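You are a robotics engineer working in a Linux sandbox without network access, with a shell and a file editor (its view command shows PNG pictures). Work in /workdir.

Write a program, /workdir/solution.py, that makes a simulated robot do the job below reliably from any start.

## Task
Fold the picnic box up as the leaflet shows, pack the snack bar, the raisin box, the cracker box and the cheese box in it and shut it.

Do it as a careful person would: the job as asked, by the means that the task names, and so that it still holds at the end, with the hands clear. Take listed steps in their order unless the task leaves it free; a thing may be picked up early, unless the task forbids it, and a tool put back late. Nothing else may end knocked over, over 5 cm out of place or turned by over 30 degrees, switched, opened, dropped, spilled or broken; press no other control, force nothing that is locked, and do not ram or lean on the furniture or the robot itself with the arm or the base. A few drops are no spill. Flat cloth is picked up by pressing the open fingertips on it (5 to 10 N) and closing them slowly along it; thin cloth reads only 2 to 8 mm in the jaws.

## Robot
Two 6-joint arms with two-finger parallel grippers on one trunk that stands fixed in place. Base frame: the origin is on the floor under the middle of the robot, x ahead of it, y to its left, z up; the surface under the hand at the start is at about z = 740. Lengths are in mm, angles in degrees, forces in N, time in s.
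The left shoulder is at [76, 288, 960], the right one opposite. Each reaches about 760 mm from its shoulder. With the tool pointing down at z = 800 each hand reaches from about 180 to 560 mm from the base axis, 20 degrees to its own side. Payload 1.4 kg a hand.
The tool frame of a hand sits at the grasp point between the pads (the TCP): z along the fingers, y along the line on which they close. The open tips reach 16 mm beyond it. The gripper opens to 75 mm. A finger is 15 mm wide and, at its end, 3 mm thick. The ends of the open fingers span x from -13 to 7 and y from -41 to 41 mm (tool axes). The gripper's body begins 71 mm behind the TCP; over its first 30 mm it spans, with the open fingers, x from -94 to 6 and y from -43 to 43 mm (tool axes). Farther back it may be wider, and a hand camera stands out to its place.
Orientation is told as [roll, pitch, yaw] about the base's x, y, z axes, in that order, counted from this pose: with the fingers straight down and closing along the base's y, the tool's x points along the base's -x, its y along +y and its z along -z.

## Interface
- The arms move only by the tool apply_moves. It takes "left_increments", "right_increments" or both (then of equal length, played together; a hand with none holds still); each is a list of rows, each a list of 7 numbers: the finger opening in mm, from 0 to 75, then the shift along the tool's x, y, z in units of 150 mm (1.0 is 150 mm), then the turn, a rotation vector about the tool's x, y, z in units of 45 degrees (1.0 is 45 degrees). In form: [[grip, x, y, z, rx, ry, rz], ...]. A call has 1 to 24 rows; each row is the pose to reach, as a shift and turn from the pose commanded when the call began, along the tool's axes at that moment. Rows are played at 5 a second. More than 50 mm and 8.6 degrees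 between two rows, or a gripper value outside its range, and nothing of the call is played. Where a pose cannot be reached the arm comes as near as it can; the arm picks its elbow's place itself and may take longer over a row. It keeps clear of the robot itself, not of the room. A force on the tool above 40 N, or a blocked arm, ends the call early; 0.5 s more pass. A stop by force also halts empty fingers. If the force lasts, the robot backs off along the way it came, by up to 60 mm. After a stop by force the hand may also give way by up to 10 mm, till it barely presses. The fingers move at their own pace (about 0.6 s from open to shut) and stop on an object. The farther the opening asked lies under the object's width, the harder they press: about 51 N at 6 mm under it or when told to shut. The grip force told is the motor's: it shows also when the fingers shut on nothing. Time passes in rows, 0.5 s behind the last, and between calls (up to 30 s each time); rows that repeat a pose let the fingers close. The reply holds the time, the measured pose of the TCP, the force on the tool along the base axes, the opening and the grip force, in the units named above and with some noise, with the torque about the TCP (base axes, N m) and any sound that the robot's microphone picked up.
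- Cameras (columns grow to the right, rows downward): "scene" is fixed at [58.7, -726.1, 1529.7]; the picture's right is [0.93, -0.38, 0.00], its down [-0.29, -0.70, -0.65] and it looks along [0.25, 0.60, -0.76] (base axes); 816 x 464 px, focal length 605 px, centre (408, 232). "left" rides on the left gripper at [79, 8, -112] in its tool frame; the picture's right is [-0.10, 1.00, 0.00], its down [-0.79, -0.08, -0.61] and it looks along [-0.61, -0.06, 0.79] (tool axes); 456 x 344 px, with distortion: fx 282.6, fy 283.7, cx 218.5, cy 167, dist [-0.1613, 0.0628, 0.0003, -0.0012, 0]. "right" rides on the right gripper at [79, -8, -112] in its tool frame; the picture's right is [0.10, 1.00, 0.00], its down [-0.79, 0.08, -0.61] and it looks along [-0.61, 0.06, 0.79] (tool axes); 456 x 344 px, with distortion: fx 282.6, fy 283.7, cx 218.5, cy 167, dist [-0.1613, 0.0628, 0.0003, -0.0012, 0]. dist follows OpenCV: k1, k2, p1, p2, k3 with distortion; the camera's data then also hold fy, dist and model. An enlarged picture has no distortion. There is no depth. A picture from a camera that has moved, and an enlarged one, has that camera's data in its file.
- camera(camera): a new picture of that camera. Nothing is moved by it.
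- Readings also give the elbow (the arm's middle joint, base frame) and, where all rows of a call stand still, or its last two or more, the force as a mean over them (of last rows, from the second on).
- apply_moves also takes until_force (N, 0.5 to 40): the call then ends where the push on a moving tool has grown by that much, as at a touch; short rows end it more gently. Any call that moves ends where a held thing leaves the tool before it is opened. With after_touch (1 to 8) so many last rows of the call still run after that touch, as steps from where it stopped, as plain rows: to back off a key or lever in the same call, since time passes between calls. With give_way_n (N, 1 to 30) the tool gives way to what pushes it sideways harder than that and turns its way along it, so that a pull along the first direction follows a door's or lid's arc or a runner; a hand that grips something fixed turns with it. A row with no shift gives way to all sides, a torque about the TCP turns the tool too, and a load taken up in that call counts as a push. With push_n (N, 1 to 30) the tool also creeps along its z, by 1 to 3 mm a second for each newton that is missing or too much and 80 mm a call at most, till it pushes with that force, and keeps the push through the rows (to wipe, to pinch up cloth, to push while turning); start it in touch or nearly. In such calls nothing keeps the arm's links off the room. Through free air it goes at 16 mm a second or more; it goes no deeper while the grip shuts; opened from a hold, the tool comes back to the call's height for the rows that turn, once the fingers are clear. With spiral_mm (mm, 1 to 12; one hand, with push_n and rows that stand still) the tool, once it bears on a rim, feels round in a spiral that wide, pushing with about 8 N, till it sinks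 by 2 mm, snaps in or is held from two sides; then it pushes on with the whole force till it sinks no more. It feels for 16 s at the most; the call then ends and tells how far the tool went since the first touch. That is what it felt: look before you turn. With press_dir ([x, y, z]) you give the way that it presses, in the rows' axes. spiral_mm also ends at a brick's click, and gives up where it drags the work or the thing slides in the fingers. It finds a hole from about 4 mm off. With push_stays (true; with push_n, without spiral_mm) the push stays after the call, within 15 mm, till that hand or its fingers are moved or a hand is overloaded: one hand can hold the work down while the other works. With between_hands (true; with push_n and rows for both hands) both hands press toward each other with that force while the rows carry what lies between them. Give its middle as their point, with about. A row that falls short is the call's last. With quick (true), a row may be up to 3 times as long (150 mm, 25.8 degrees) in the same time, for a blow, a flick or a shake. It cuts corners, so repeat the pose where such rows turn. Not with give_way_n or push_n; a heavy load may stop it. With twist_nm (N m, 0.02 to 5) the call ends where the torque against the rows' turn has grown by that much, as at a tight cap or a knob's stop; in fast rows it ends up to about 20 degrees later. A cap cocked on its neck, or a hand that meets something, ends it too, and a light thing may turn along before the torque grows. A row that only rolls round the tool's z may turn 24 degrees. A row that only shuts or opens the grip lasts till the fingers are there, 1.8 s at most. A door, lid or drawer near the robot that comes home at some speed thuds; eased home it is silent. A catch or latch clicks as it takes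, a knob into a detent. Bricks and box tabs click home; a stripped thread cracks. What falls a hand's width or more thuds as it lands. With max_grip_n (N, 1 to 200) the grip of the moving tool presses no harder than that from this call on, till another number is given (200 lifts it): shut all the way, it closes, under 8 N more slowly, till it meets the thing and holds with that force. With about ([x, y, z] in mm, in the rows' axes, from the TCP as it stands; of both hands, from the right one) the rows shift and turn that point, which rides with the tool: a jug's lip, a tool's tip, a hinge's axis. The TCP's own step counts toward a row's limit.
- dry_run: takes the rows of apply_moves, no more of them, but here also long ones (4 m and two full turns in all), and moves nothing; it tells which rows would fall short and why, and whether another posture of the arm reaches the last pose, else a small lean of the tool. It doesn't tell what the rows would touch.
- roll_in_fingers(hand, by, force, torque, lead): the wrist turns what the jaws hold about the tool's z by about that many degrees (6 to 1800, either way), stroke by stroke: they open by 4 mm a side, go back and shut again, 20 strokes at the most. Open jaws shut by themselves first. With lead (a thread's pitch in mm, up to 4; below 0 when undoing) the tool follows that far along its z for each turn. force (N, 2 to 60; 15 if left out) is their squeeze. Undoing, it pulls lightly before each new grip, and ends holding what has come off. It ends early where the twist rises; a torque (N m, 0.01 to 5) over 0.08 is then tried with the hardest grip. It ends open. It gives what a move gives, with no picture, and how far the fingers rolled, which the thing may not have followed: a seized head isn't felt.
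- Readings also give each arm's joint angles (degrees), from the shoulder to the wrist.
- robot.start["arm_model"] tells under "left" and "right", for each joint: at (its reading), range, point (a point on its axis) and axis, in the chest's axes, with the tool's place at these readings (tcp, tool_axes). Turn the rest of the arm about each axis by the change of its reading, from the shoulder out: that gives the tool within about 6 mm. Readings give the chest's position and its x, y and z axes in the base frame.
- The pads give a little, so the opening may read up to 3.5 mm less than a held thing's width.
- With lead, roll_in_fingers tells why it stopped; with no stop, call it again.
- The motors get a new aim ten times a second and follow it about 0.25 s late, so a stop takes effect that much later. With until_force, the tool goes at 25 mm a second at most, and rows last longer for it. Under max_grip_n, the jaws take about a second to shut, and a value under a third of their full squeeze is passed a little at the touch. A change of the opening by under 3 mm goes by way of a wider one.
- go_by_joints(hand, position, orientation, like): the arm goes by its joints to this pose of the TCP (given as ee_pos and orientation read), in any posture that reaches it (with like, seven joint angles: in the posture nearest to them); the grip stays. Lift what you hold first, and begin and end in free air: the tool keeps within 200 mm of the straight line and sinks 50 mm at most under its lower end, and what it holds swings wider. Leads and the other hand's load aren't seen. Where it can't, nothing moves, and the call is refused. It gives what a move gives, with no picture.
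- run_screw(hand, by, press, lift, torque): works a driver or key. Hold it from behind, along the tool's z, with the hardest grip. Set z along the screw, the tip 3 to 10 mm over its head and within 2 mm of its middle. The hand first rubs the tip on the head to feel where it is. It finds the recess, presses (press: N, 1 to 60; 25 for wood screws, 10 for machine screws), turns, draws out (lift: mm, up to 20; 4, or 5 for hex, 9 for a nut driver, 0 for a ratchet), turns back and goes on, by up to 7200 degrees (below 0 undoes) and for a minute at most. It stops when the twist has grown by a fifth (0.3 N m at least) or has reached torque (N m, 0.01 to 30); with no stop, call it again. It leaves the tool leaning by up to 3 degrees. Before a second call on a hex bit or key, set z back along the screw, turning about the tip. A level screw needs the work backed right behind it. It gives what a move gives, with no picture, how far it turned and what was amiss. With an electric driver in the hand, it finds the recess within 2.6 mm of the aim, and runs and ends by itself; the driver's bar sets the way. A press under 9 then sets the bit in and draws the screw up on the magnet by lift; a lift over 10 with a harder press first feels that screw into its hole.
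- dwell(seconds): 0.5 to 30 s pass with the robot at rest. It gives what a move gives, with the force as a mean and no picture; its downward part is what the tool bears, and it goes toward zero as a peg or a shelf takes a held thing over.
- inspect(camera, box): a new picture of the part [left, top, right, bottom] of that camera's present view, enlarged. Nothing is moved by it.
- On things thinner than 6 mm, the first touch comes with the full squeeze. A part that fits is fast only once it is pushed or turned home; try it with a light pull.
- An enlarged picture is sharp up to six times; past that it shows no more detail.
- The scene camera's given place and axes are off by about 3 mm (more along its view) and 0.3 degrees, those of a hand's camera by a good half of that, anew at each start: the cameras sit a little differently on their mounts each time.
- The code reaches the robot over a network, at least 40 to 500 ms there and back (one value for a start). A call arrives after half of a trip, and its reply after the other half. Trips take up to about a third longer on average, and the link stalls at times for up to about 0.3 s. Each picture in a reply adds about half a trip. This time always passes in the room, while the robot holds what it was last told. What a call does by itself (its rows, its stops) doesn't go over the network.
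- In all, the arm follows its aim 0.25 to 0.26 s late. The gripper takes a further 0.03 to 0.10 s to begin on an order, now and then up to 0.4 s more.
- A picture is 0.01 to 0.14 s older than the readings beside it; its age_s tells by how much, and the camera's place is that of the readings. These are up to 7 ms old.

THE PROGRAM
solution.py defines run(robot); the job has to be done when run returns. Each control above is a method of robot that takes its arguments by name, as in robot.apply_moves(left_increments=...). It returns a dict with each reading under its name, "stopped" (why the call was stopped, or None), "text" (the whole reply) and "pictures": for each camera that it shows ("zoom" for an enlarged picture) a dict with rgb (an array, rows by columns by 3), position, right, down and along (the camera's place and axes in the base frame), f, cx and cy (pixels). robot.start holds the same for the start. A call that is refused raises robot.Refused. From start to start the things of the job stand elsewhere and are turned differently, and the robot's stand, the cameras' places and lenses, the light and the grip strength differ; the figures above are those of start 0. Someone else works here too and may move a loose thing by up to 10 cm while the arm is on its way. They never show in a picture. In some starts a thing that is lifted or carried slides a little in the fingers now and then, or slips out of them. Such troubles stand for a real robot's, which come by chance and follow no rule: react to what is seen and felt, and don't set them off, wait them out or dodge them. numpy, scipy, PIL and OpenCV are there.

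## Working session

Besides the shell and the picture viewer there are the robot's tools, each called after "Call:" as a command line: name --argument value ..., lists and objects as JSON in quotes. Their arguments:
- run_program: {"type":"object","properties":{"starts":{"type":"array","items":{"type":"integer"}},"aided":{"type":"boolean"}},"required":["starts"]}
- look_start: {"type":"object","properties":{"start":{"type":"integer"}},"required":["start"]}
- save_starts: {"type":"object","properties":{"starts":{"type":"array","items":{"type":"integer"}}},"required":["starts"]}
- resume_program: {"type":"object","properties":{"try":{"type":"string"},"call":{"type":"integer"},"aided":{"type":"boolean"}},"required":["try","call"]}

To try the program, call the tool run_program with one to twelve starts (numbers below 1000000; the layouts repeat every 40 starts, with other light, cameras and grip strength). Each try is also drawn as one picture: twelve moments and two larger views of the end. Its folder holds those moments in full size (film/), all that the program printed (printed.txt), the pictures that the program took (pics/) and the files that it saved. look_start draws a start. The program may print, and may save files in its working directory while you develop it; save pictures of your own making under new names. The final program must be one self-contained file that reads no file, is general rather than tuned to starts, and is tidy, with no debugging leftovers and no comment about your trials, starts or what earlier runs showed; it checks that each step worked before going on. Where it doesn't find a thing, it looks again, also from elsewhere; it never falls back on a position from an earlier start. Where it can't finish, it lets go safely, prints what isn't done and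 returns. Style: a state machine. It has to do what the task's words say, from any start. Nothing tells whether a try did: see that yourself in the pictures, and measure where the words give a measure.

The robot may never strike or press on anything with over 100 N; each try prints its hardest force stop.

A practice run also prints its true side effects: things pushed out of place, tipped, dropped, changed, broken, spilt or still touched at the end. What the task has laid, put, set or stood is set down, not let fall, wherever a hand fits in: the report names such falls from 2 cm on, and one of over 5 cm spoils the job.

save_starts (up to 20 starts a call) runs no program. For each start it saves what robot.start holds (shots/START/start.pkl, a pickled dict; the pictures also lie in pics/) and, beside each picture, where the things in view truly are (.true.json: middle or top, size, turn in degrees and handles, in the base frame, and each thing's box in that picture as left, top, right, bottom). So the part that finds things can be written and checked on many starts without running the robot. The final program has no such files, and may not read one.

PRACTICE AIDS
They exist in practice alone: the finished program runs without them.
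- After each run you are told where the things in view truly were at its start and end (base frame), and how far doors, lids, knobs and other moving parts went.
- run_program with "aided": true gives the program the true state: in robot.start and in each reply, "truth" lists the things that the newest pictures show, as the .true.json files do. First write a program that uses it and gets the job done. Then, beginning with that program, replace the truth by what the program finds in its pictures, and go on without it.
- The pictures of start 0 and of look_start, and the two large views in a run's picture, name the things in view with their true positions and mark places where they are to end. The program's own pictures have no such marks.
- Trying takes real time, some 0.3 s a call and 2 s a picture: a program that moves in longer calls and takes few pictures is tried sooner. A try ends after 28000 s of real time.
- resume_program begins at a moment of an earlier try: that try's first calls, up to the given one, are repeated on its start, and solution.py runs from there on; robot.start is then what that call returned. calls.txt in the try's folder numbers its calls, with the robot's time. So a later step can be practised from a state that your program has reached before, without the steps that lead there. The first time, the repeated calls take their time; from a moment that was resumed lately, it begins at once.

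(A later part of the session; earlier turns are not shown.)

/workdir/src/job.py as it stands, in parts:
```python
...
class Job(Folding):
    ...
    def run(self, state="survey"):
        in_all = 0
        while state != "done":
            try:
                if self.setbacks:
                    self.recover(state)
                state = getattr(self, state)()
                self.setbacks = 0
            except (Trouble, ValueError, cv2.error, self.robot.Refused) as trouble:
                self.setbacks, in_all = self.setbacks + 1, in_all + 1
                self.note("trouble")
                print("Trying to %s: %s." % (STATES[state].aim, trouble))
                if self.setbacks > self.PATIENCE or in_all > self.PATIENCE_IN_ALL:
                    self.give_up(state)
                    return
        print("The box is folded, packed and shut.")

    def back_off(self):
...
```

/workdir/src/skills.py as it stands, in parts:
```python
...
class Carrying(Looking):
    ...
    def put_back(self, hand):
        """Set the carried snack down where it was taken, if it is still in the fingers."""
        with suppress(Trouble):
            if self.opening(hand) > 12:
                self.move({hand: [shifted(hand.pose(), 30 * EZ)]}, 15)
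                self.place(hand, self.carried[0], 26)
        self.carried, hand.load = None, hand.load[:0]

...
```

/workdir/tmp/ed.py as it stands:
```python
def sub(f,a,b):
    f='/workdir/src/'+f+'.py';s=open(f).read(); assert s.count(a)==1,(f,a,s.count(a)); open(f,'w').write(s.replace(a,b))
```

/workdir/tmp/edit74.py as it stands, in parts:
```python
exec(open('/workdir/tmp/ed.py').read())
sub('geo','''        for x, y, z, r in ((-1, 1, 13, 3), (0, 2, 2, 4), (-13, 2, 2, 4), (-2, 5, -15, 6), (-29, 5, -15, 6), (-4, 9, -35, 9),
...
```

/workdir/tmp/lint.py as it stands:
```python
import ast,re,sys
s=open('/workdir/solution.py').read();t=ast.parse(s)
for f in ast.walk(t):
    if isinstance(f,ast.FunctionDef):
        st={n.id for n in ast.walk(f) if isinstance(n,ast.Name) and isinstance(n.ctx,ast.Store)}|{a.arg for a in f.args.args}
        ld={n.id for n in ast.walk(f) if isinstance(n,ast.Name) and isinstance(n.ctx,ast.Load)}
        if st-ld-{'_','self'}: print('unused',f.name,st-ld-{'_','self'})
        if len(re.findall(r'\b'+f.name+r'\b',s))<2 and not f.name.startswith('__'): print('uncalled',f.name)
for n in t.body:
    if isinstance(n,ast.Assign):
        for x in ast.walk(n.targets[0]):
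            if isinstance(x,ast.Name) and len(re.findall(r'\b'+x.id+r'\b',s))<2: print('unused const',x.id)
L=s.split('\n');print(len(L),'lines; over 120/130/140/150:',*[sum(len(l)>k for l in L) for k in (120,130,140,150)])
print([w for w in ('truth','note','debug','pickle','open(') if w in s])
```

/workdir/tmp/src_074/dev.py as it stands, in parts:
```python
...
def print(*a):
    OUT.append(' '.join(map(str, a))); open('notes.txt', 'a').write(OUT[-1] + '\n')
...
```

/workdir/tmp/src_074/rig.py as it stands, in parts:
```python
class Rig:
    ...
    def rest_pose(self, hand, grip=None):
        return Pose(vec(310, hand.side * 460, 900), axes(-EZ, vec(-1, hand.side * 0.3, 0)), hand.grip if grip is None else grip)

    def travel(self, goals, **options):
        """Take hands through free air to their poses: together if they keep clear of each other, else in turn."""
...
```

View /workdir/tmp/m.png

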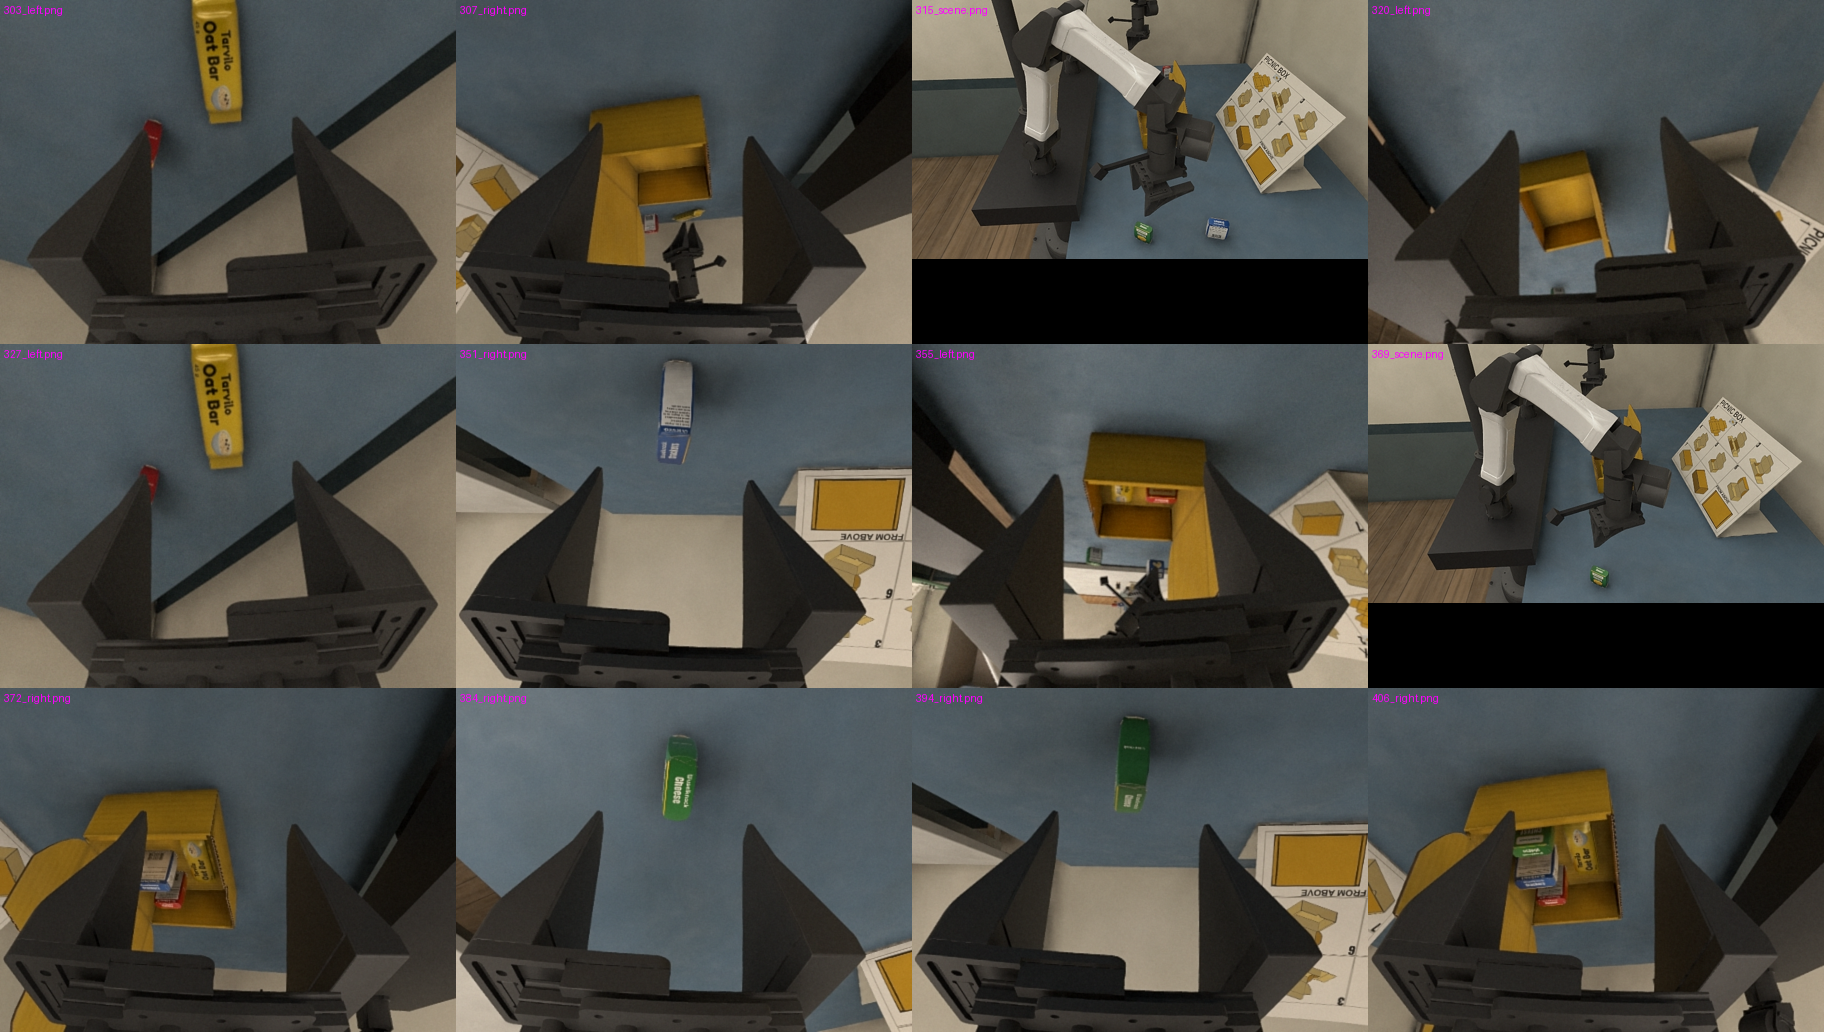

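```bash
cd /workdir && grep -l "out of reach" runs/0[67]*_start*/notes.txt; for r in 070_start60 071_start76; do echo $r; grep -n -B6 -A14 "out of reach" runs/$r/notes.txt | cut -c1-190 | head -34; done
```

```text
runs/066_start13/notes.txt
runs/070_start60/notes.txt
runs/071_start67/notes.txt
070_start60
122-271 placed 19.7 tip [27, -52, 24] d [1, 0, 2] a 0 F [-3, -2, 4] H 0 | 400 4 3 RI86 RO90 RBE90 RT93 RFE90 ba88 fr87 LI86
123-== pack 273 t 560.1
124-273 pack raisin box -12.6 (20, 40, np.float64(6.3)) tip [26, -53, 131] d [0, -1, -2] a 0 F [0, 0, -2] H 0 | 400 4 3 RT93 RI86 RO90 RBE90 RFE90 ba88 fr87
125-276 close rais 324 464 (7 6 2) | 400 4 3 RT93 RO90 RI86 RBE90 fr87 ba88 LFE90
126-   ! 277 row 1 (row 1: the arm would meet the robot's body; short by 4.0 mm and 0.0 degrees)
127-277 trouble tip [-82, 445, 81] d [0, 0, 0] a 0 F [-1, 0, -1] H 0 | 400 4 3 RT93 RO90 RI86 RBE90 fr87 ba88 LFE90
128:Trying to pack the snacks: a move was cut short, out of reach.
129-== recover 277 t 569.4
130-286 measure 552 est 403.0 4.2 3.1 {'li': 0} mis 0.025 | 400 4 3 RT93 RFE90 RO90 LT94 RI86 LFE90 LO90 RBE90
131-== pack 286 t 581.9
132-292 scan 1 rais 319 458 (3 1 -0) | 400 4 3 LT94 RT93 LO90
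133-292 pack raisin box -13.0 (160, 40, np.float64(6.3)) tip [61, 457, 297] d [-1, 0, 0] a 0 F [-5, -1, -4] H -3 | 400 4 3 LT94 RT93 LO90
134-292 park raisin box 17.7 (180, 0, np.float64(0.0)) [500.0, 460.0, 15.0] tip [61, 457, 297] d [-1, 0, 0] a 0 F [-5, -1, -4] H -3 | 400 4 3 LT94 RT93 LO90
135-294 close rais 319 459 (3 2 -0) | 400 4 3 LT94 LI86 RT93
136-297 picked raisin box (180, 0, np.float64(0.0)) 18.7 tip [-58, 460, 47] d [0, 1, -1] a 0 F [1, 0, -3] H 0 | 400 4 3 LT94 LI86 RT93
137-299 placed 18.7 tip [123, 452, 22] d [1, 2, 1] a 0 F [0, 1, 1] H -1 | 400 4 3 LT94 LI86 RT93
138-== pack 301 t 606.2
139-301 pack raisin box 16.9 (180, 40, np.float64(6.3)) tip [123, 452, 77] d [1, 2, -1] a 0 F [8, 3, 0] H 0 | 400 4 3 LT94 LI86 RT93
140-304 close rais 508 464 (9 4 0) | 400 4 3 RT93 RO90 fr87 ba88 LT94 LI86
141-307 picked raisin box (180, 40, np.float64(6.3)) 18.7 tip [131, 456, 49] d [-1, 2, -2] a 0 F [0, 1, -1] H 0 | 400 4 3 RT93 RO90 fr87 ba88 LT94 LI86
142-308 measure 134 est 401.4 2.6 3.5 {} mis 0.014 | 400 4 3 RT93 RO90 fr87 ba88 LBE90 LT94
071_start76
```

```bash
cd /workdir && python3 - <<'E'
exec(open('tmp/ed.py').read())
sub('job','''        print("The box is folded, packed and shut.")
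''','''        with suppress(Trouble):
            self.travel({hand: self.rest_pose(hand) for hand in self.hands})
        print("The box is folded, packed and shut.")
''')
E
sed -n '/def fold_wing/,$p' src/skills.py; python3 mk.py final && python3 tmp/lint.py; python3 mk.py done; rm -rf tmp/src_075; cp -r src tmp/src_075
```

```text
    def fold_wing(self, hand):
        """Sweep a wing in and squeeze it against the lid, so that it stays in."""
        self.take_tuck(self.other(hand), {hand: drawn_back(self.wing_pose(hand, 0, 22), 45)})
        self.move({hand: [self.wing_pose(hand, 0, 22)]})
        self.move({hand: [self.wing_pose(hand, a) for a in range(0, 161, 8)]})
        self.wait(3)
        self.note("creased")
        last = pushing(self.wing_pose(hand, 80))
        self.move({hand: [self.wing_pose(hand, a) for a in (140, 120, 100)] + [last, drawn_back(last, 45)]})
        self.box.folds[hand.name + " wing"] = 90
        self.leave_tuck(self.other(hand), 0)

    def crease_tuck(self, hand, other):
        """Turn the tuck flap over with the fingers that hold it, so that it stays half folded."""
        self.take_tuck(hand, other)
        self.move({hand: [self.tuck_pose(hand, -a / 25, a, down=5) for a in (*range(10, 91, 10), 95)]})
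        self.wait(3)
        self.note("tuck creased")
        self.move({hand: [self.tuck_pose(hand, 0, a, down=3) for a in (80, 65)]})
        self.leave_tuck(hand, 52)

    def face_pose(self, hand, panel, radius, lid=0.0, tuck=0.0, force=0.0, clear=0.0, drag=0.0):
        """The shut fingers on the outside of a panel at this distance from its crease, with lid and tuck flap at these angles."""
        hinge, way = PANELS[panel][1:3]
        point, face = self.box.folded({"lid": lid, "tuck": tuck}).on(panel, *(hinge + radius * way)[:2], 0)
        lean = {"back": (45, np.interp(self.box.x, (410, 440), (-14, -7)), 111), "front": (30, 41, 90),
                "tuck": blend(lid + tuck, ((50, 36, 12, 90), (110, 31, 15, 90), (170, 26, 28, 90)))}[panel]
        R = tool_axes(self.box, hand.side, *lean)
        corners = np.array([(x, y, 0) for x in (5.5, -5.5) for y in (-2.5, 2.5)]) @ R.T
        pose = tip_at(point - corners[(corners @ face[:, 2]).argmax()] - clear * face[:, 2], R)
        return pushing(pose, force * face[:, 2] + drag * face[:, 0])

    def crease_lid(self, hand, depth):
        """Push the lid down to this angle by its tuck flap, so that it stays half shut."""
        def on_tuck(*args):
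            return self.face_pose(hand, "tuck", *args)

        self.travel({hand: on_tuck(18, 0, 51, 0, 25)})
        self.move({hand: [on_tuck(18, 0, 51), on_tuck(18, 5, 58, 4)]}, 8)
        self.move({hand: [on_tuck(18, a, 58, np.interp(a, (10, 50), (4, 2)), 0, np.interp(a, (30, 60), (0, 1)))
                          for a in (10, 20, 30, 40, *np.linspace(50, depth, 3))]}, 12)
        self.wait(2)
        self.note("lowering")
        self.move({hand: [on_tuck(18, depth - 12, 55), on_tuck(18, 38, 53), on_tuck(25, 32, 51, 0, 15)]}, 14)
        self.box.folds.update(back=90, lid=35, tuck=51)

    def lift_lid(self, hand):
        """Get the shut fingers under the tuck flap and push the lid open. The other hand stays pressed on a side wall."""
        holder, R = self.other(hand), tool_axes(self.box, hand.side, 30, 35, 90)
        top = tip_at(self.box.at(-30, 105 * holder.side, 66), tool_axes(self.box, holder.side, 25, 5), 2)
        path = [tip_at(self.box.at(66.5 - 146 * sin(a), 15 * hand.side, 63 + 146 * cos(a)), R) for a in range(86, -5, -10)]
        self.travel({holder: shifted(top, 16 * EZ), hand: shifted(path[0], self.box.way(-22, 0, 4))})
        self.true_up(holder)
        self.move({holder: [top, pushing(top, -14 * EZ)], hand: [path[0]] * 2}, 5)
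        self.move({hand: [pushing(pose, self.box.way(k / 5, 0, 0)) for k, pose in enumerate(path)]}, 10)
        self.wait(3)
        self.note("opened")
        self.move({hand: [path[-2], drawn_back(path[-3], 40)]})
        self.box.folds.update(lid=7, tuck=20)

    def corner_axes(self, hand, lid, slope):
        """Tool axes for open fingers whose line falls by this slope from the lid toward its tuck flap, and the way they point."""
        inward, outward = self.box.way(sin(lid + slope - 90), 0, -cos(lid + slope - 90)), self.box.way(0, hand.side, 0)
        return axes(cos(26) * inward - sin(26) * outward, outward), inward

    def corner_pose(self, hand, lid, tuck, radius, force=0.0, drag=0.0, clear=0.0):
        """One finger on the tuck flap at this distance from its crease, the other over the lid."""
        point, face = self.box.folded({"lid": lid, "tuck": tuck}).on("tuck", 259 + radius, 0, 0)
        R, inward = self.corner_axes(hand, lid, 53)
        pose = tip_at(point - (2.4 + clear) * inward, R, 46, self.box.way(-1, 0, 0))
        return pushing(pose, force * face[:, 2] + drag * face[:, 0])

    def press_pose(self, hand, lid, slope, grip, force):
        """One finger on the lid, the other beyond its edge."""
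        point, face = self.box.folded({"lid": lid}).on("lid", 224, 0, 0)
        R, inward = self.corner_axes(hand, lid, slope)
        return pushing(tip_at(point - 2.4 * inward, R, grip, self.box.way(1, 0, 0)), force * face[:, 2])

    def shift_box(self, u):
        self.box.x, self.box.y = self.box.at(u, 0, 0)[:2]

    def back_up(self, hand, stop):
        """Set one hand behind the box as a stop, and feel with the other where the front wall is."""
        self.travel({stop: self.face_pose(stop, "back", 54, clear=25), hand: self.face_pose(hand, "front", 52, clear=14)})
        self.move({stop: [self.face_pose(stop, "back", 54), self.face_pose(stop, "back", 54, force=2)],
                   hand: [self.face_pose(hand, "front", 52, clear=5), self.face_pose(hand, "front", 52, force=4)]}, 5)
        self.note("felt")
        off = self.box.local(self.felt_tip(hand)) - self.box.local(tip_of(hand.pose()))
        require(-3.5 < off[0] < 10 and off[2] > -4, "the front wall is not felt where it was seen")
        self.shift_box(off[0])

    def tuck_in(self, hand, stop):
        """Lead the tuck flap in behind the front wall while the lid comes down, and press it shut."""
        backed, extra = self.box.local(self.felt_tip(stop))[0], np.zeros(3)
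        high = tip_at(self.box.at(-108, 0, 195), self.face_pose(hand, "tuck", 0, 90, 60).R)
        self.move({hand: [self.face_pose(hand, "front", 60, clear=22), high, self.corner_pose(hand, 35, 51, 40, clear=22)]}, 25)
        self.true_up(hand)
        for k, row in enumerate(TUCK):
            path = [self.corner_pose(hand, *blend(k - part, TUCK)) for part in (0.67, 0.33, 0)]
            against = [self.box.way(-max(1.5, pose.push @ self.box.way(1, 0, 0)), 0, 0) for pose in path]
            self.move({hand: [pushing(pose, pose.push + extra) for pose in path],
                       stop: [pushing(stop.pose(), force) for force in against]}, 10)
            self.shift_box(self.box.local(self.felt_tip(stop))[0] - backed)
            off = self.box.local(self.felt_tip(hand)) - self.box.local(tip_of(self.corner_pose(hand, *row[1:])))
            extra = np.clip(extra - self.box.way(*(off * vec(0.3, 0.1, 0.3))), -4, 4)
            self.note("tuck", k, off, extra, self.box.x)
        self.move({hand: [self.press_pose(hand, *row) for row in ((72, 40, 54, 3), (76, 15, 60, 4), (82, 3, 60, 5))],
                   stop: [pushing(stop.pose())] * 3}, 12)
        self.note("free")
        self.press_lid(hand)
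        self.move({stop: [self.face_pose(stop, "back", 54, clear=clear) for clear in (0, 15)]}, 12)

    def press_lid(self, hand):
        self.move({hand: [self.press_pose(hand, 92, -3, 60, 12)]}, 6)
        self.wait(6)
        self.note("shut")
        self.move({hand: [shifted(self.press_pose(hand, 90, -3, 60, 0), z * EZ) for z in (0, 10, 110)]}, 12)
        self.box.folds.update(lid=90, tuck=90)
2051 lines; over 120/130/140/150: 65 8 0 0
[]
```

Call:
run_program --starts '[5000,5003,5009,5011,5012,5013,5014,5015,5016,5017,5018,5019]' --aided true

```text
start 5000: the program ran to its end; ended at 773 s after 380 calls; force stops 0; side effects: none; picture: runs/077_start5000/film.png
truly, at the start (base frame, mm): picnic box middle [345.0, -52.0, 741.0], turned -88.0 degrees; snack bar middle [372.0, 305.0, 750.0], turned 10.0 degrees; picnic box inside top [349.0, -52.0, 743.0], turned -88.0 degrees; raisin box middle [223.0, 159.0, 768.0], turned -116.0 degrees; cracker box middle [448.0, -316.0, 768.0], turned -113.0 degrees; cheese box middle [322.0, -456.0, 765.0], turned -31.0 degrees; picnic box left outer wall middle [341.0, 88.0, 741.0], turned to 0.0 degrees (shut 90.0, open 0.0); picnic box left wall top middle [340.0, 123.0, 741.0], turned to 0.0 degrees (shut 90.0, open 0.0); picnic box left inner wall middle [339.0, 157.0, 741.0], turned to 0.0 degrees (shut 90.0, open 0.0); picnic box left front ear middle [245.0, 80.0, 741.0], turned to -0.0 degrees (shut 90.0, open 0.0); picnic box left back ear middle [438.0, 86.0, 741.0], turned to 0.0 degrees (shut 90.0, open 0.0); picnic box front wall middle [248.0, -55.0, 741.0], turned to 0.0 degrees (shut 90.0, open 0.0); picnic box right front ear middle [253.0, -189.0, 741.0], turned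 to -0.0 degrees (shut 90.0, open 0.0); picnic box right outer wall middle [349.0, -192.0, 741.0], turned to 0.0 degrees (shut 90.0, open 0.0); picnic box back wall middle [443.0, -49.0, 741.0], turned to -0.0 degrees (shut 90.0, open 0.0); picnic box right wall top middle [350.0, -227.0, 741.0], turned to 0.0 degrees (shut 90.0, open 0.0)
truly, at the end (base frame, mm): picnic box middle [422.0, 0.0, 741.0], turned -87.0 degrees; picnic box left wall top middle [417.0, 105.0, 804.0], turned to 93.2 degrees (shut 90.0, open 0.0); picnic box right wall top middle [427.0, -105.0, 804.0], turned to 92.8 degrees (shut 90.0, open 0.0); picnic box left outer wall middle [417.0, 109.0, 773.0], turned to 89.6 degrees (shut 90.0, open 0.0); picnic box right outer wall middle [427.0, -108.0, 773.0], turned to 89.6 degrees (shut 90.0, open 0.0); picnic box right inner wall middle [427.0, -101.0, 773.0], turned to 86.5 degrees (shut 90.0, open 0.0); picnic box right lid wing middle [426.0, -97.0, 779.0], turned to 89.7 degrees (shut 90.0, open 0.0); picnic box left lid wing middle [417.0, 96.0, 779.0], turned to 92.0 degrees (shut 90.0, open 0.0)
truly, parts that move: picnic box left outer wall turns from 90 (shut) to 0 (open) degrees: 0 at the start, -0.1 to 90 on the way, 89.6 at the end; picnic box left wall top turns from 90 (shut) to 0 (open) degrees: 0 at the start, 0 to 98.3 on the way, 93.2 at the end; picnic box left inner wall turns from 90 (shut) to 0 (open) degrees: 0 at the start, 0 to 106.7 on the way, 86.2 at the end; picnic box left front ear turns from 90 (shut) to 0 (open) degrees: -0 at the start, -0 to 153.8 on the way, 89.6 at the end; picnic box left back ear turns from 90 (shut) to 0 (open) degrees: 0 at the start, -39.3 to 148.9 on the way, 89.6 at the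 end; picnic box front wall turns from 90 (shut) to 0 (open) degrees: 0 at the start, 0 to 126.3 on the way, 87.2 at the end; picnic box right front ear turns from 90 (shut) to 0 (open) degrees: -0 at the start, -22.6 to 153 on the way, 89.6 at the end; picnic box right outer wall turns from 90 (shut) to 0 (open) degrees: 0 at the start, -0.1 to 90.2 on the way, 89.6 at the end
380 end tip [-127, -455, 143] d [1, -2, -1] a 0 F [1, 0, -1] H 0 | 422 0 3 RFE90 LT93 RT93 LFE90 LO90 RO90 LI86 RI86 RW90 LW92

start 5003: the program ran to its end; ended at 816 s after 386 calls; force stops 0; side effects: none; picture: runs/077_start5003/film.png
truly, at the start (base frame, mm): picnic box middle [419.0, -28.0, 741.0], turned -73.0 degrees; snack bar middle [501.0, 261.0, 750.0], turned 12.0 degrees; picnic box inside top [423.0, -27.0, 743.0], turned -73.0 degrees; raisin box middle [751.0, 246.0, 768.0], turned -17.0 degrees; cracker box middle [728.0, -106.0, 768.0], turned 53.0 degrees; cheese box middle [333.0, -249.0, 765.0], turned -10.0 degrees; picnic box front wall middle [326.0, -57.0, 741.0], turned to 0.0 degrees (shut 90.0, open 0.0); picnic box right front ear middle [367.0, -185.0, 741.0], turned to -0.0 degrees (shut 90.0, open 0.0); picnic box right outer wall middle [461.0, -162.0, 741.0], turned to 0.0 degrees (shut 90.0, open 0.0); picnic box right wall top middle [471.0, -195.0, 741.0], turned to 0.0 degrees (shut 90.0, open 0.0); picnic box left front ear middle [287.0, 72.0, 741.0], turned to -0.0 degrees (shut 90.0, open 0.0); picnic box right inner wall middle [481.0, -228.0, 741.0], turned to 0.0 degrees (shut 90.0, open 0.0); picnic box left outer wall middle [378.0, 106.0, 741.0], turned to 0.0 degrees (shut 90.0, open 0.0); picnic box back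 wall middle [513.0, 1.0, 741.0], turned to -0.0 degrees (shut 90.0, open 0.0); picnic box right back ear middle [551.0, -128.0, 741.0], turned to 0.0 degrees (shut 90.0, open 0.0); picnic box left wall top middle [368.0, 139.0, 741.0], turned to 0.0 degrees (shut 90.0, open 0.0)
truly, at the end (base frame, mm): picnic box middle [389.0, -8.0, 741.0], turned -86.0 degrees; picnic box right front ear middle [357.0, -116.0, 774.0], turned to 89.5 degrees (shut 90.0, open 0.0); picnic box right wall top middle [396.0, -113.0, 804.0], turned to 91.7 degrees (shut 90.0, open 0.0); picnic box right outer wall middle [396.0, -117.0, 773.0], turned to 89.6 degrees (shut 90.0, open 0.0); picnic box left wall top middle [381.0, 96.0, 804.0], turned to 92.7 degrees (shut 90.0, open 0.0); picnic box right inner wall middle [396.0, -110.0, 773.0], turned to 87.7 degrees (shut 90.0, open 0.0); picnic box left front ear middle [342.0, 94.0, 774.0], turned to 89.5 degrees (shut 90.0, open 0.0); picnic box left outer wall middle [381.0, 100.0, 773.0], turned to 89.6 degrees (shut 90.0, open 0.0); picnic box right lid wing middle [395.0, -105.0, 779.0], turned to 89.9 degrees (shut 90.0, open 0.0); picnic box left lid wing middle [381.0, 88.0, 779.0], turned to 91.6 degrees (shut 90.0, open 0.0)
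truly, parts that move: picnic box front wall turns from 90 (shut) to 0 (open) degrees: 0 at the start, 0 to 126.2 on the way, 85.1 at the end; picnic box right front ear turns from 90 (shut) to 0 (open) degrees: -0 at the start, -22.5 to 153.7 on the way, 89.5 at the end; picnic box right outer wall turns from 90 (shut) to 0 (open) degrees: 0 at the start, -0.2 to 90.4 on the way, 89.6 at the end; picnic box right wall top turns from 90 (shut) to 0 (open) degrees: 0 at the start, 0 to 98.2 on the way, 91.7 at the end; picnic box left front ear turns from 90 (shut) to 0 (open) degrees: -0 at the start, -0 to 150.4 on the way, 89.5 at the end; picnic box right inner wall turns from 90 (shut) to 0 (open) degrees: 0 at the start, -0.3 to 111 on the way, 87.7 at the end; picnic box left outer wall turns from 90 (shut) to 0 (open) degrees: 0 at the start, -0.1 to 90 on the way, 89.6 at the end; picnic box back wall turns from 90 (shut) to 0 (open) degrees: -0 at the start, -0 to 151 on the way, 91.2 at the end
386 end tip [-112, -447, 142] d [-1, 1, -2] a 0 F [1, 0, -1] H 0 | 389 -8 4 RFE90 RT92 RO90 LT93 RI88 LFE90 LO90 RW90 LI87 RBE90

start 5009: the program ran to its end; ended at 851 s after 384 calls; force stops 0; side effects: none; picture: runs/077_start5009/film.png
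truly, at the start (base frame, mm): picnic box middle [432.0, 76.0, 741.0], turned -59.0 degrees; snack bar middle [391.0, 463.0, 750.0], turned 96.0 degrees; picnic box inside top [436.0, 78.0, 743.0], turned -59.0 degrees; raisin box middle [485.0, 342.0, 768.0], turned 97.0 degrees; cracker box middle [403.0, -179.0, 768.0], turned 88.0 degrees; cheese box middle [549.0, -211.0, 765.0], turned 8.0 degrees; picnic box right front ear middle [418.0, -89.0, 741.0], turned to -0.0 degrees (shut 90.0, open 0.0); picnic box front wall middle [348.0, 26.0, 741.0], turned to 0.0 degrees (shut 90.0, open 0.0); picnic box left inner wall middle [326.0, 256.0, 741.0], turned to 0.0 degrees (shut 90.0, open 0.0); picnic box left wall top middle [343.0, 226.0, 741.0], turned to 0.0 degrees (shut 90.0, open 0.0); picnic box left outer wall middle [361.0, 196.0, 741.0], turned to 0.0 degrees (shut 90.0, open 0.0); picnic box left front ear middle [280.0, 143.0, 741.0], turned to -0.0 degrees (shut 90.0, open 0.0); picnic box right outer wall middle [504.0, -45.0, 741.0], turned to 0.0 degrees (shut 90.0, open 0.0); picnic box right wall top middle [521.0, -75.0, 741.0], turned to 0.0 degrees (shut 90.0, open 0.0); picnic box left back ear middle [447.0, 241.0, 741.0], turned to 0.0 degrees (shut 90.0, open 0.0); picnic box right inner wall middle [539.0, -104.0, 741.0], turned to 0.0 degrees (shut 90.0, open 0.0)
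truly, at the end (base frame, mm): picnic box middle [438.0, 47.0, 741.0], turned -83.0 degrees; picnic box left wall top middle [424.0, 151.0, 804.0], turned to 92.5 degrees (shut 90.0, open 0.0); picnic box left outer wall middle [424.0, 155.0, 773.0], turned to 89.6 degrees (shut 90.0, open 0.0); picnic box left lid wing middle [425.0, 143.0, 779.0], turned to 89.3 degrees (shut 90.0, open 0.0); picnic box right front ear middle [413.0, -62.0, 774.0], turned to 89.6 degrees (shut 90.0, open 0.0); picnic box right wall top middle [451.0, -57.0, 804.0], turned to 92.3 degrees (shut 90.0, open 0.0); picnic box lid middle [438.0, 47.0, 802.0], turned to 90.9 degrees (shut 90.0, open 0.0); picnic box right outer wall middle [451.0, -61.0, 773.0], turned to 89.6 degrees (shut 90.0, open 0.0); picnic box front wall middle [370.0, 38.0, 773.0], turned to 86.3 degrees (shut 90.0, open 0.0); picnic box tuck flap middle [374.0, 39.0, 772.0], turned to 88.7 degrees (shut 90.0, open 0.0); picnic box right inner wall middle [450.0, -54.0, 773.0], turned to 87.1 degrees (shut 90.0, open 0.0)
truly, parts that move: picnic box right front ear turns from 90 (shut) to 0 (open) degrees: -0 at the start, -22.6 to 153.4 on the way, 89.6 at the end; picnic box front wall turns from 90 (shut) to 0 (open) degrees: 0 at the start, 0 to 127.1 on the way, 86.3 at the end; picnic box left inner wall turns from 90 (shut) to 0 (open) degrees: 0 at the start, 0 to 111.1 on the way, 86.8 at the end; picnic box left wall top turns from 90 (shut) to 0 (open) degrees: 0 at the start, 0 to 98.1 on the way, 92.5 at the end; picnic box left outer wall turns from 90 (shut) to 0 (open) degrees: 0 at the start, -0.1 to 90.4 on the way, 89.6 at the end; picnic box left front ear turns from 90 (shut) to 0 (open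) degrees: -0 at the start, -0 to 154.2 on the way, 89.6 at the end; picnic box right outer wall turns from 90 (shut) to 0 (open) degrees: 0 at the start, -0.1 to 90.4 on the way, 89.6 at the end; picnic box right wall top turns from 90 (shut) to 0 (open) degrees: 0 at the start, 0 to 98.1 on the way, 92.3 at the end
384 end tip [-180, -491, 143] d [2, -2, -1] a 0 F [3, -2, 0] H 0 | 438 47 7 LT92 LFE90 LO90 LI87 LW89 LBE90 RFE90 RT92 li91 RO90

start 5011: the program ran to its end; ended at 882 s after 382 calls; force stops 0; side effects: none; picture: runs/077_start5011/film.png
truly, at the start (base frame, mm): picnic box middle [291.0, 38.0, 741.0], turned -88.0 degrees; snack bar middle [433.0, 392.0, 750.0], turned 48.0 degrees; picnic box inside top [295.0, 38.0, 743.0], turned -88.0 degrees; raisin box middle [462.0, 288.0, 768.0], turned -169.0 degrees; cracker box middle [368.0, -317.0, 768.0], turned 1.0 degrees; cheese box middle [343.0, -256.0, 765.0], turned -12.0 degrees; picnic box left outer wall middle [285.0, 178.0, 741.0], turned to 0.0 degrees (shut 90.0, open 0.0); picnic box left wall top middle [284.0, 213.0, 741.0], turned to 0.0 degrees (shut 90.0, open 0.0); picnic box left back ear middle [382.0, 177.0, 741.0], turned to 0.0 degrees (shut 90.0, open 0.0); picnic box left inner wall middle [282.0, 247.0, 741.0], turned to 0.0 degrees (shut 90.0, open 0.0); picnic box left front ear middle [189.0, 169.0, 741.0], turned to -0.0 degrees (shut 90.0, open 0.0); picnic box back wall middle [389.0, 42.0, 741.0], turned to -0.0 degrees (shut 90.0, open 0.0); picnic box front wall middle [193.0, 34.0, 741.0], turned to 0.0 degrees (shut 90.0, open 0.0); picnic box right outer wall middle [297.0, -102.0, 741.0], turned to 0.0 degrees (shut 90.0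, open 0.0); picnic box right front ear middle [200.0, -101.0, 741.0], turned to -0.0 degrees (shut 90.0, open 0.0); picnic box right wall top middle [299.0, -137.0, 741.0], turned to 0.0 degrees (shut 90.0, open 0.0)
truly, at the end (base frame, mm): picnic box middle [425.0, 7.0, 741.0], turned -85.0 degrees; picnic box left wall top middle [416.0, 112.0, 804.0], turned to 91.7 degrees (shut 90.0, open 0.0); picnic box left outer wall middle [416.0, 116.0, 773.0], turned to 89.6 degrees (shut 90.0, open 0.0); picnic box right front ear middle [396.0, -101.0, 774.0], turned to 89.6 degrees (shut 90.0, open 0.0); picnic box right wall top middle [434.0, -97.0, 804.0], turned to 91.8 degrees (shut 90.0, open 0.0); picnic box left lid wing middle [418.0, 103.0, 779.0], turned to 91.9 degrees (shut 90.0, open 0.0); picnic box right outer wall middle [434.0, -101.0, 773.0], turned to 89.6 degrees (shut 90.0, open 0.0); picnic box right inner wall middle [434.0, -94.0, 773.0], turned to 87.6 degrees (shut 90.0, open 0.0); picnic box right lid wing middle [434.0, -89.0, 779.0], turned to 90.0 degrees (shut 90.0, open 0.0)
truly, parts that move: picnic box left outer wall turns from 90 (shut) to 0 (open) degrees: 0 at the start, -0.1 to 90.4 on the way, 89.6 at the end; picnic box left wall top turns from 90 (shut) to 0 (open) degrees: 0 at the start, 0 to 94.1 on the way, 91.7 at the end; picnic box left back ear turns from 90 (shut) to 0 (open) degrees: 0 at the start, -39.3 to 152.1 on the way, 89.6 at the end; picnic box left inner wall turns from 90 (shut) to 0 (open) degrees: 0 at the start, 0 to 110.9 on the way, 87.6 at the end; picnic box left front ear turns from 90 (shut) to 0 (open) degrees: -0 at the start, -0 to 149.8 on the way, 89.6 at the end; picnic box back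 wall turns from 90 (shut) to 0 (open) degrees: -0 at the start, -0 to 151.6 on the way, 90.5 at the end; picnic box front wall turns from 90 (shut) to 0 (open) degrees: 0 at the start, 0 to 125.5 on the way, 86.2 at the end; picnic box right outer wall turns from 90 (shut) to 0 (open) degrees: 0 at the start, -0.1 to 90.4 on the way, 89.6 at the end
382 end tip [-146, -452, 139] d [6, 3, -5] a 0 F [5, -1, 0] H 0 | 425 7 5 LT92 LFE90 LO90 RFE90 LI88 RT92 LW92 RO90 RI88 RW90

start 5012: the program ran to its end; ended at 866 s after 365 calls; force stops 0; side effects: none; picture: runs/077_start5012/film.png
truly, at the start (base frame, mm): picnic box middle [373.0, -22.0, 741.0], turned -106.0 degrees; snack bar middle [693.0, 282.0, 750.0], turned -16.0 degrees; picnic box inside top [377.0, -23.0, 743.0], turned -106.0 degrees; raisin box middle [569.0, 170.0, 768.0], turned -129.0 degrees; cracker box middle [538.0, -414.0, 768.0], turned 100.0 degrees; cheese box middle [645.0, -305.0, 765.0], turned 3.0 degrees; picnic box right inner wall middle [315.0, -222.0, 741.0], turned to 0.0 degrees (shut 90.0, open 0.0); picnic box left inner wall middle [432.0, 179.0, 741.0], turned to 0.0 degrees (shut 90.0, open 0.0); picnic box left front ear middle [318.0, 135.0, 741.0], turned to -0.0 degrees (shut 90.0, open 0.0); picnic box right wall top middle [324.0, -189.0, 741.0], turned to 0.0 degrees (shut 90.0, open 0.0); picnic box left wall top middle [422.0, 146.0, 741.0], turned to 0.0 degrees (shut 90.0, open 0.0); picnic box left outer wall middle [413.0, 113.0, 741.0], turned to 0.0 degrees (shut 90.0, open 0.0); picnic box right back ear middle [428.0, -178.0, 741.0], turned to 0.0 degrees (shut 90.0, open 0.0); picnic box right outer wall middle [334.0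, -156.0, 741.0], turned to 0.0 degrees (shut 90.0, open 0.0)
truly, at the end (base frame, mm): picnic box middle [410.0, 2.0, 741.0], turned -90.0 degrees; picnic box left wall top middle [410.0, 107.0, 804.0], turned to 93.6 degrees (shut 90.0, open 0.0); picnic box left front ear middle [372.0, 107.0, 774.0], turned to 89.6 degrees (shut 90.0, open 0.0); picnic box left outer wall middle [410.0, 110.0, 773.0], turned to 89.6 degrees (shut 90.0, open 0.0); picnic box right wall top middle [409.0, -104.0, 804.0], turned to 92.3 degrees (shut 90.0, open 0.0); picnic box right front ear middle [370.0, -103.0, 774.0], turned to 89.6 degrees (shut 90.0, open 0.0); picnic box left lid wing middle [410.0, 98.0, 779.0], turned to 91.6 degrees (shut 90.0, open 0.0); picnic box right outer wall middle [409.0, -107.0, 773.0], turned to 89.6 degrees (shut 90.0, open 0.0); picnic box right inner wall middle [409.0, -100.0, 773.0], turned to 87.1 degrees (shut 90.0, open 0.0); picnic box right lid wing middle [409.0, -95.0, 779.0], turned to 90.2 degrees (shut 90.0, open 0.0)
truly, parts that move: picnic box right inner wall turns from 90 (shut) to 0 (open) degrees: 0 at the start, 0 to 109.6 on the way, 87.1 at the end; picnic box left inner wall turns from 90 (shut) to 0 (open) degrees: 0 at the start, -0.1 to 107.8 on the way, 85.8 at the end; picnic box left front ear turns from 90 (shut) to 0 (open) degrees: -0 at the start, -22.9 to 153.1 on the way, 89.6 at the end; picnic box right wall top turns from 90 (shut) to 0 (open) degrees: 0 at the start, 0 to 98.2 on the way, 92.3 at the end; picnic box left wall top turns from 90 (shut) to 0 (open) degrees: 0 at the start, 0 to 98.2 on the way, 93.6 at the end; picnic box left outer wall turns from 90 (shut) to 0 (open) degrees: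 0 at the start, -0.3 to 90.2 on the way, 89.6 at the end; picnic box right back ear turns from 90 (shut) to 0 (open) degrees: 0 at the start, -39.1 to 143.6 on the way, 89.6 at the end; picnic box right outer wall turns from 90 (shut) to 0 (open) degrees: 0 at the start, -0.2 to 90.4 on the way, 89.6 at the end
365 end tip [-91, -465, 145] d [1, -1, 1] a 0 F [-2, 1, 0] H 0 | 410 2 0 LT94 LFE90 LO90 RT92 RFE90 LI86 LW92 RO90 LBE90 RI87

start 5013: the program ran to its end; ended at 853 s after 384 calls; force stops 0; side effects: none; picture: runs/077_start5013/film.png
truly, at the start (base frame, mm): picnic box middle [344.0, -124.0, 741.0], turned -86.0 degrees; snack bar middle [286.0, 209.0, 750.0], turned 153.0 degrees; picnic box inside top [348.0, -124.0, 743.0], turned -86.0 degrees; raisin box middle [391.0, 167.0, 768.0], turned 163.0 degrees; cracker box middle [241.0, -365.0, 768.0], turned 62.0 degrees; cheese box middle [530.0, -332.0, 765.0], turned 125.0 degrees; picnic box left front ear middle [239.0, 4.0, 741.0], turned to -0.0 degrees (shut 90.0, open 0.0); picnic box right wall top middle [356.0, -299.0, 741.0], turned to 0.0 degrees (shut 90.0, open 0.0); picnic box right inner wall middle [358.0, -333.0, 741.0], turned to 0.0 degrees (shut 90.0, open 0.0); picnic box right outer wall middle [354.0, -264.0, 741.0], turned to 0.0 degrees (shut 90.0, open 0.0); picnic box left outer wall middle [335.0, 16.0, 741.0], turned to 0.0 degrees (shut 90.0, open 0.0); picnic box right front ear middle [257.0, -265.0, 741.0], turned to -0.0 degrees (shut 90.0, open 0.0); picnic box left wall top middle [333.0, 50.0, 741.0], turned to 0.0 degrees (shut 90.0, open 0.0); picnic box left inner wall middle [330.0, 85.0, 741.0], turned to 0.0 degrees (shut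 90.0, open 0.0); picnic box front wall middle [247.0, -131.0, 741.0], turned to 0.0 degrees (shut 90.0, open 0.0); picnic box right back ear middle [450.0, -252.0, 741.0], turned to 0.0 degrees (shut 90.0, open 0.0)
truly, at the end (base frame, mm): picnic box right wall top middle [415.0, -111.0, 804.0], turned to 92.3 degrees (shut 90.0, open 0.0); picnic box left wall top middle [392.0, 98.0, 804.0], turned to 92.0 degrees (shut 90.0, open 0.0); picnic box right outer wall middle [415.0, -114.0, 773.0], turned to 89.6 degrees (shut 90.0, open 0.0); picnic box left outer wall middle [391.0, 102.0, 773.0], turned to 89.6 degrees (shut 90.0, open 0.0); picnic box right inner wall middle [414.0, -107.0, 773.0], turned to 87.0 degrees (shut 90.0, open 0.0); picnic box right lid wing middle [413.0, -102.0, 779.0], turned to 90.4 degrees (shut 90.0, open 0.0); picnic box left inner wall middle [392.0, 95.0, 773.0], turned to 87.4 degrees (shut 90.0, open 0.0); picnic box left lid wing middle [392.0, 90.0, 779.0], turned to 89.9 degrees (shut 90.0, open 0.0)
truly, parts that move: picnic box left front ear turns from 90 (shut) to 0 (open) degrees: -0 at the start, -0 to 156.2 on the way, 89.6 at the end; picnic box right wall top turns from 90 (shut) to 0 (open) degrees: 0 at the start, 0 to 98.2 on the way, 92.3 at the end; picnic box right inner wall turns from 90 (shut) to 0 (open) degrees: 0 at the start, -0.1 to 110.7 on the way, 87 at the end; picnic box right outer wall turns from 90 (shut) to 0 (open) degrees: 0 at the start, -0.1 to 90.2 on the way, 89.6 at the end; picnic box left outer wall turns from 90 (shut) to 0 (open) degrees: 0 at the start, -0.3 to 90.4 on the way, 89.6 at the end; picnic box right front ear turns from 90 (shut) to 0 (open) degrees: -0 at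 the start, -22.5 to 153.6 on the way, 89.6 at the end; picnic box left wall top turns from 90 (shut) to 0 (open) degrees: 0 at the start, 0 to 98.1 on the way, 92 at the end; picnic box left inner wall turns from 90 (shut) to 0 (open) degrees: 0 at the start, 0 to 108.9 on the way, 87.4 at the end
Trying to shut the lid: the front wall is not felt where it was seen.
384 end tip [-129, -444, 144] d [2, -1, 0] a 0 F [-5, 2, -1] H 0 | 403 -6 6 RT92 LT92 RO90 LO90 RI87 RW90 LI87 LW90

start 5014: the program ran to its end; ended at 756 s after 368 calls; force stops 0; side effects: none; picture: runs/077_start5014/film.png
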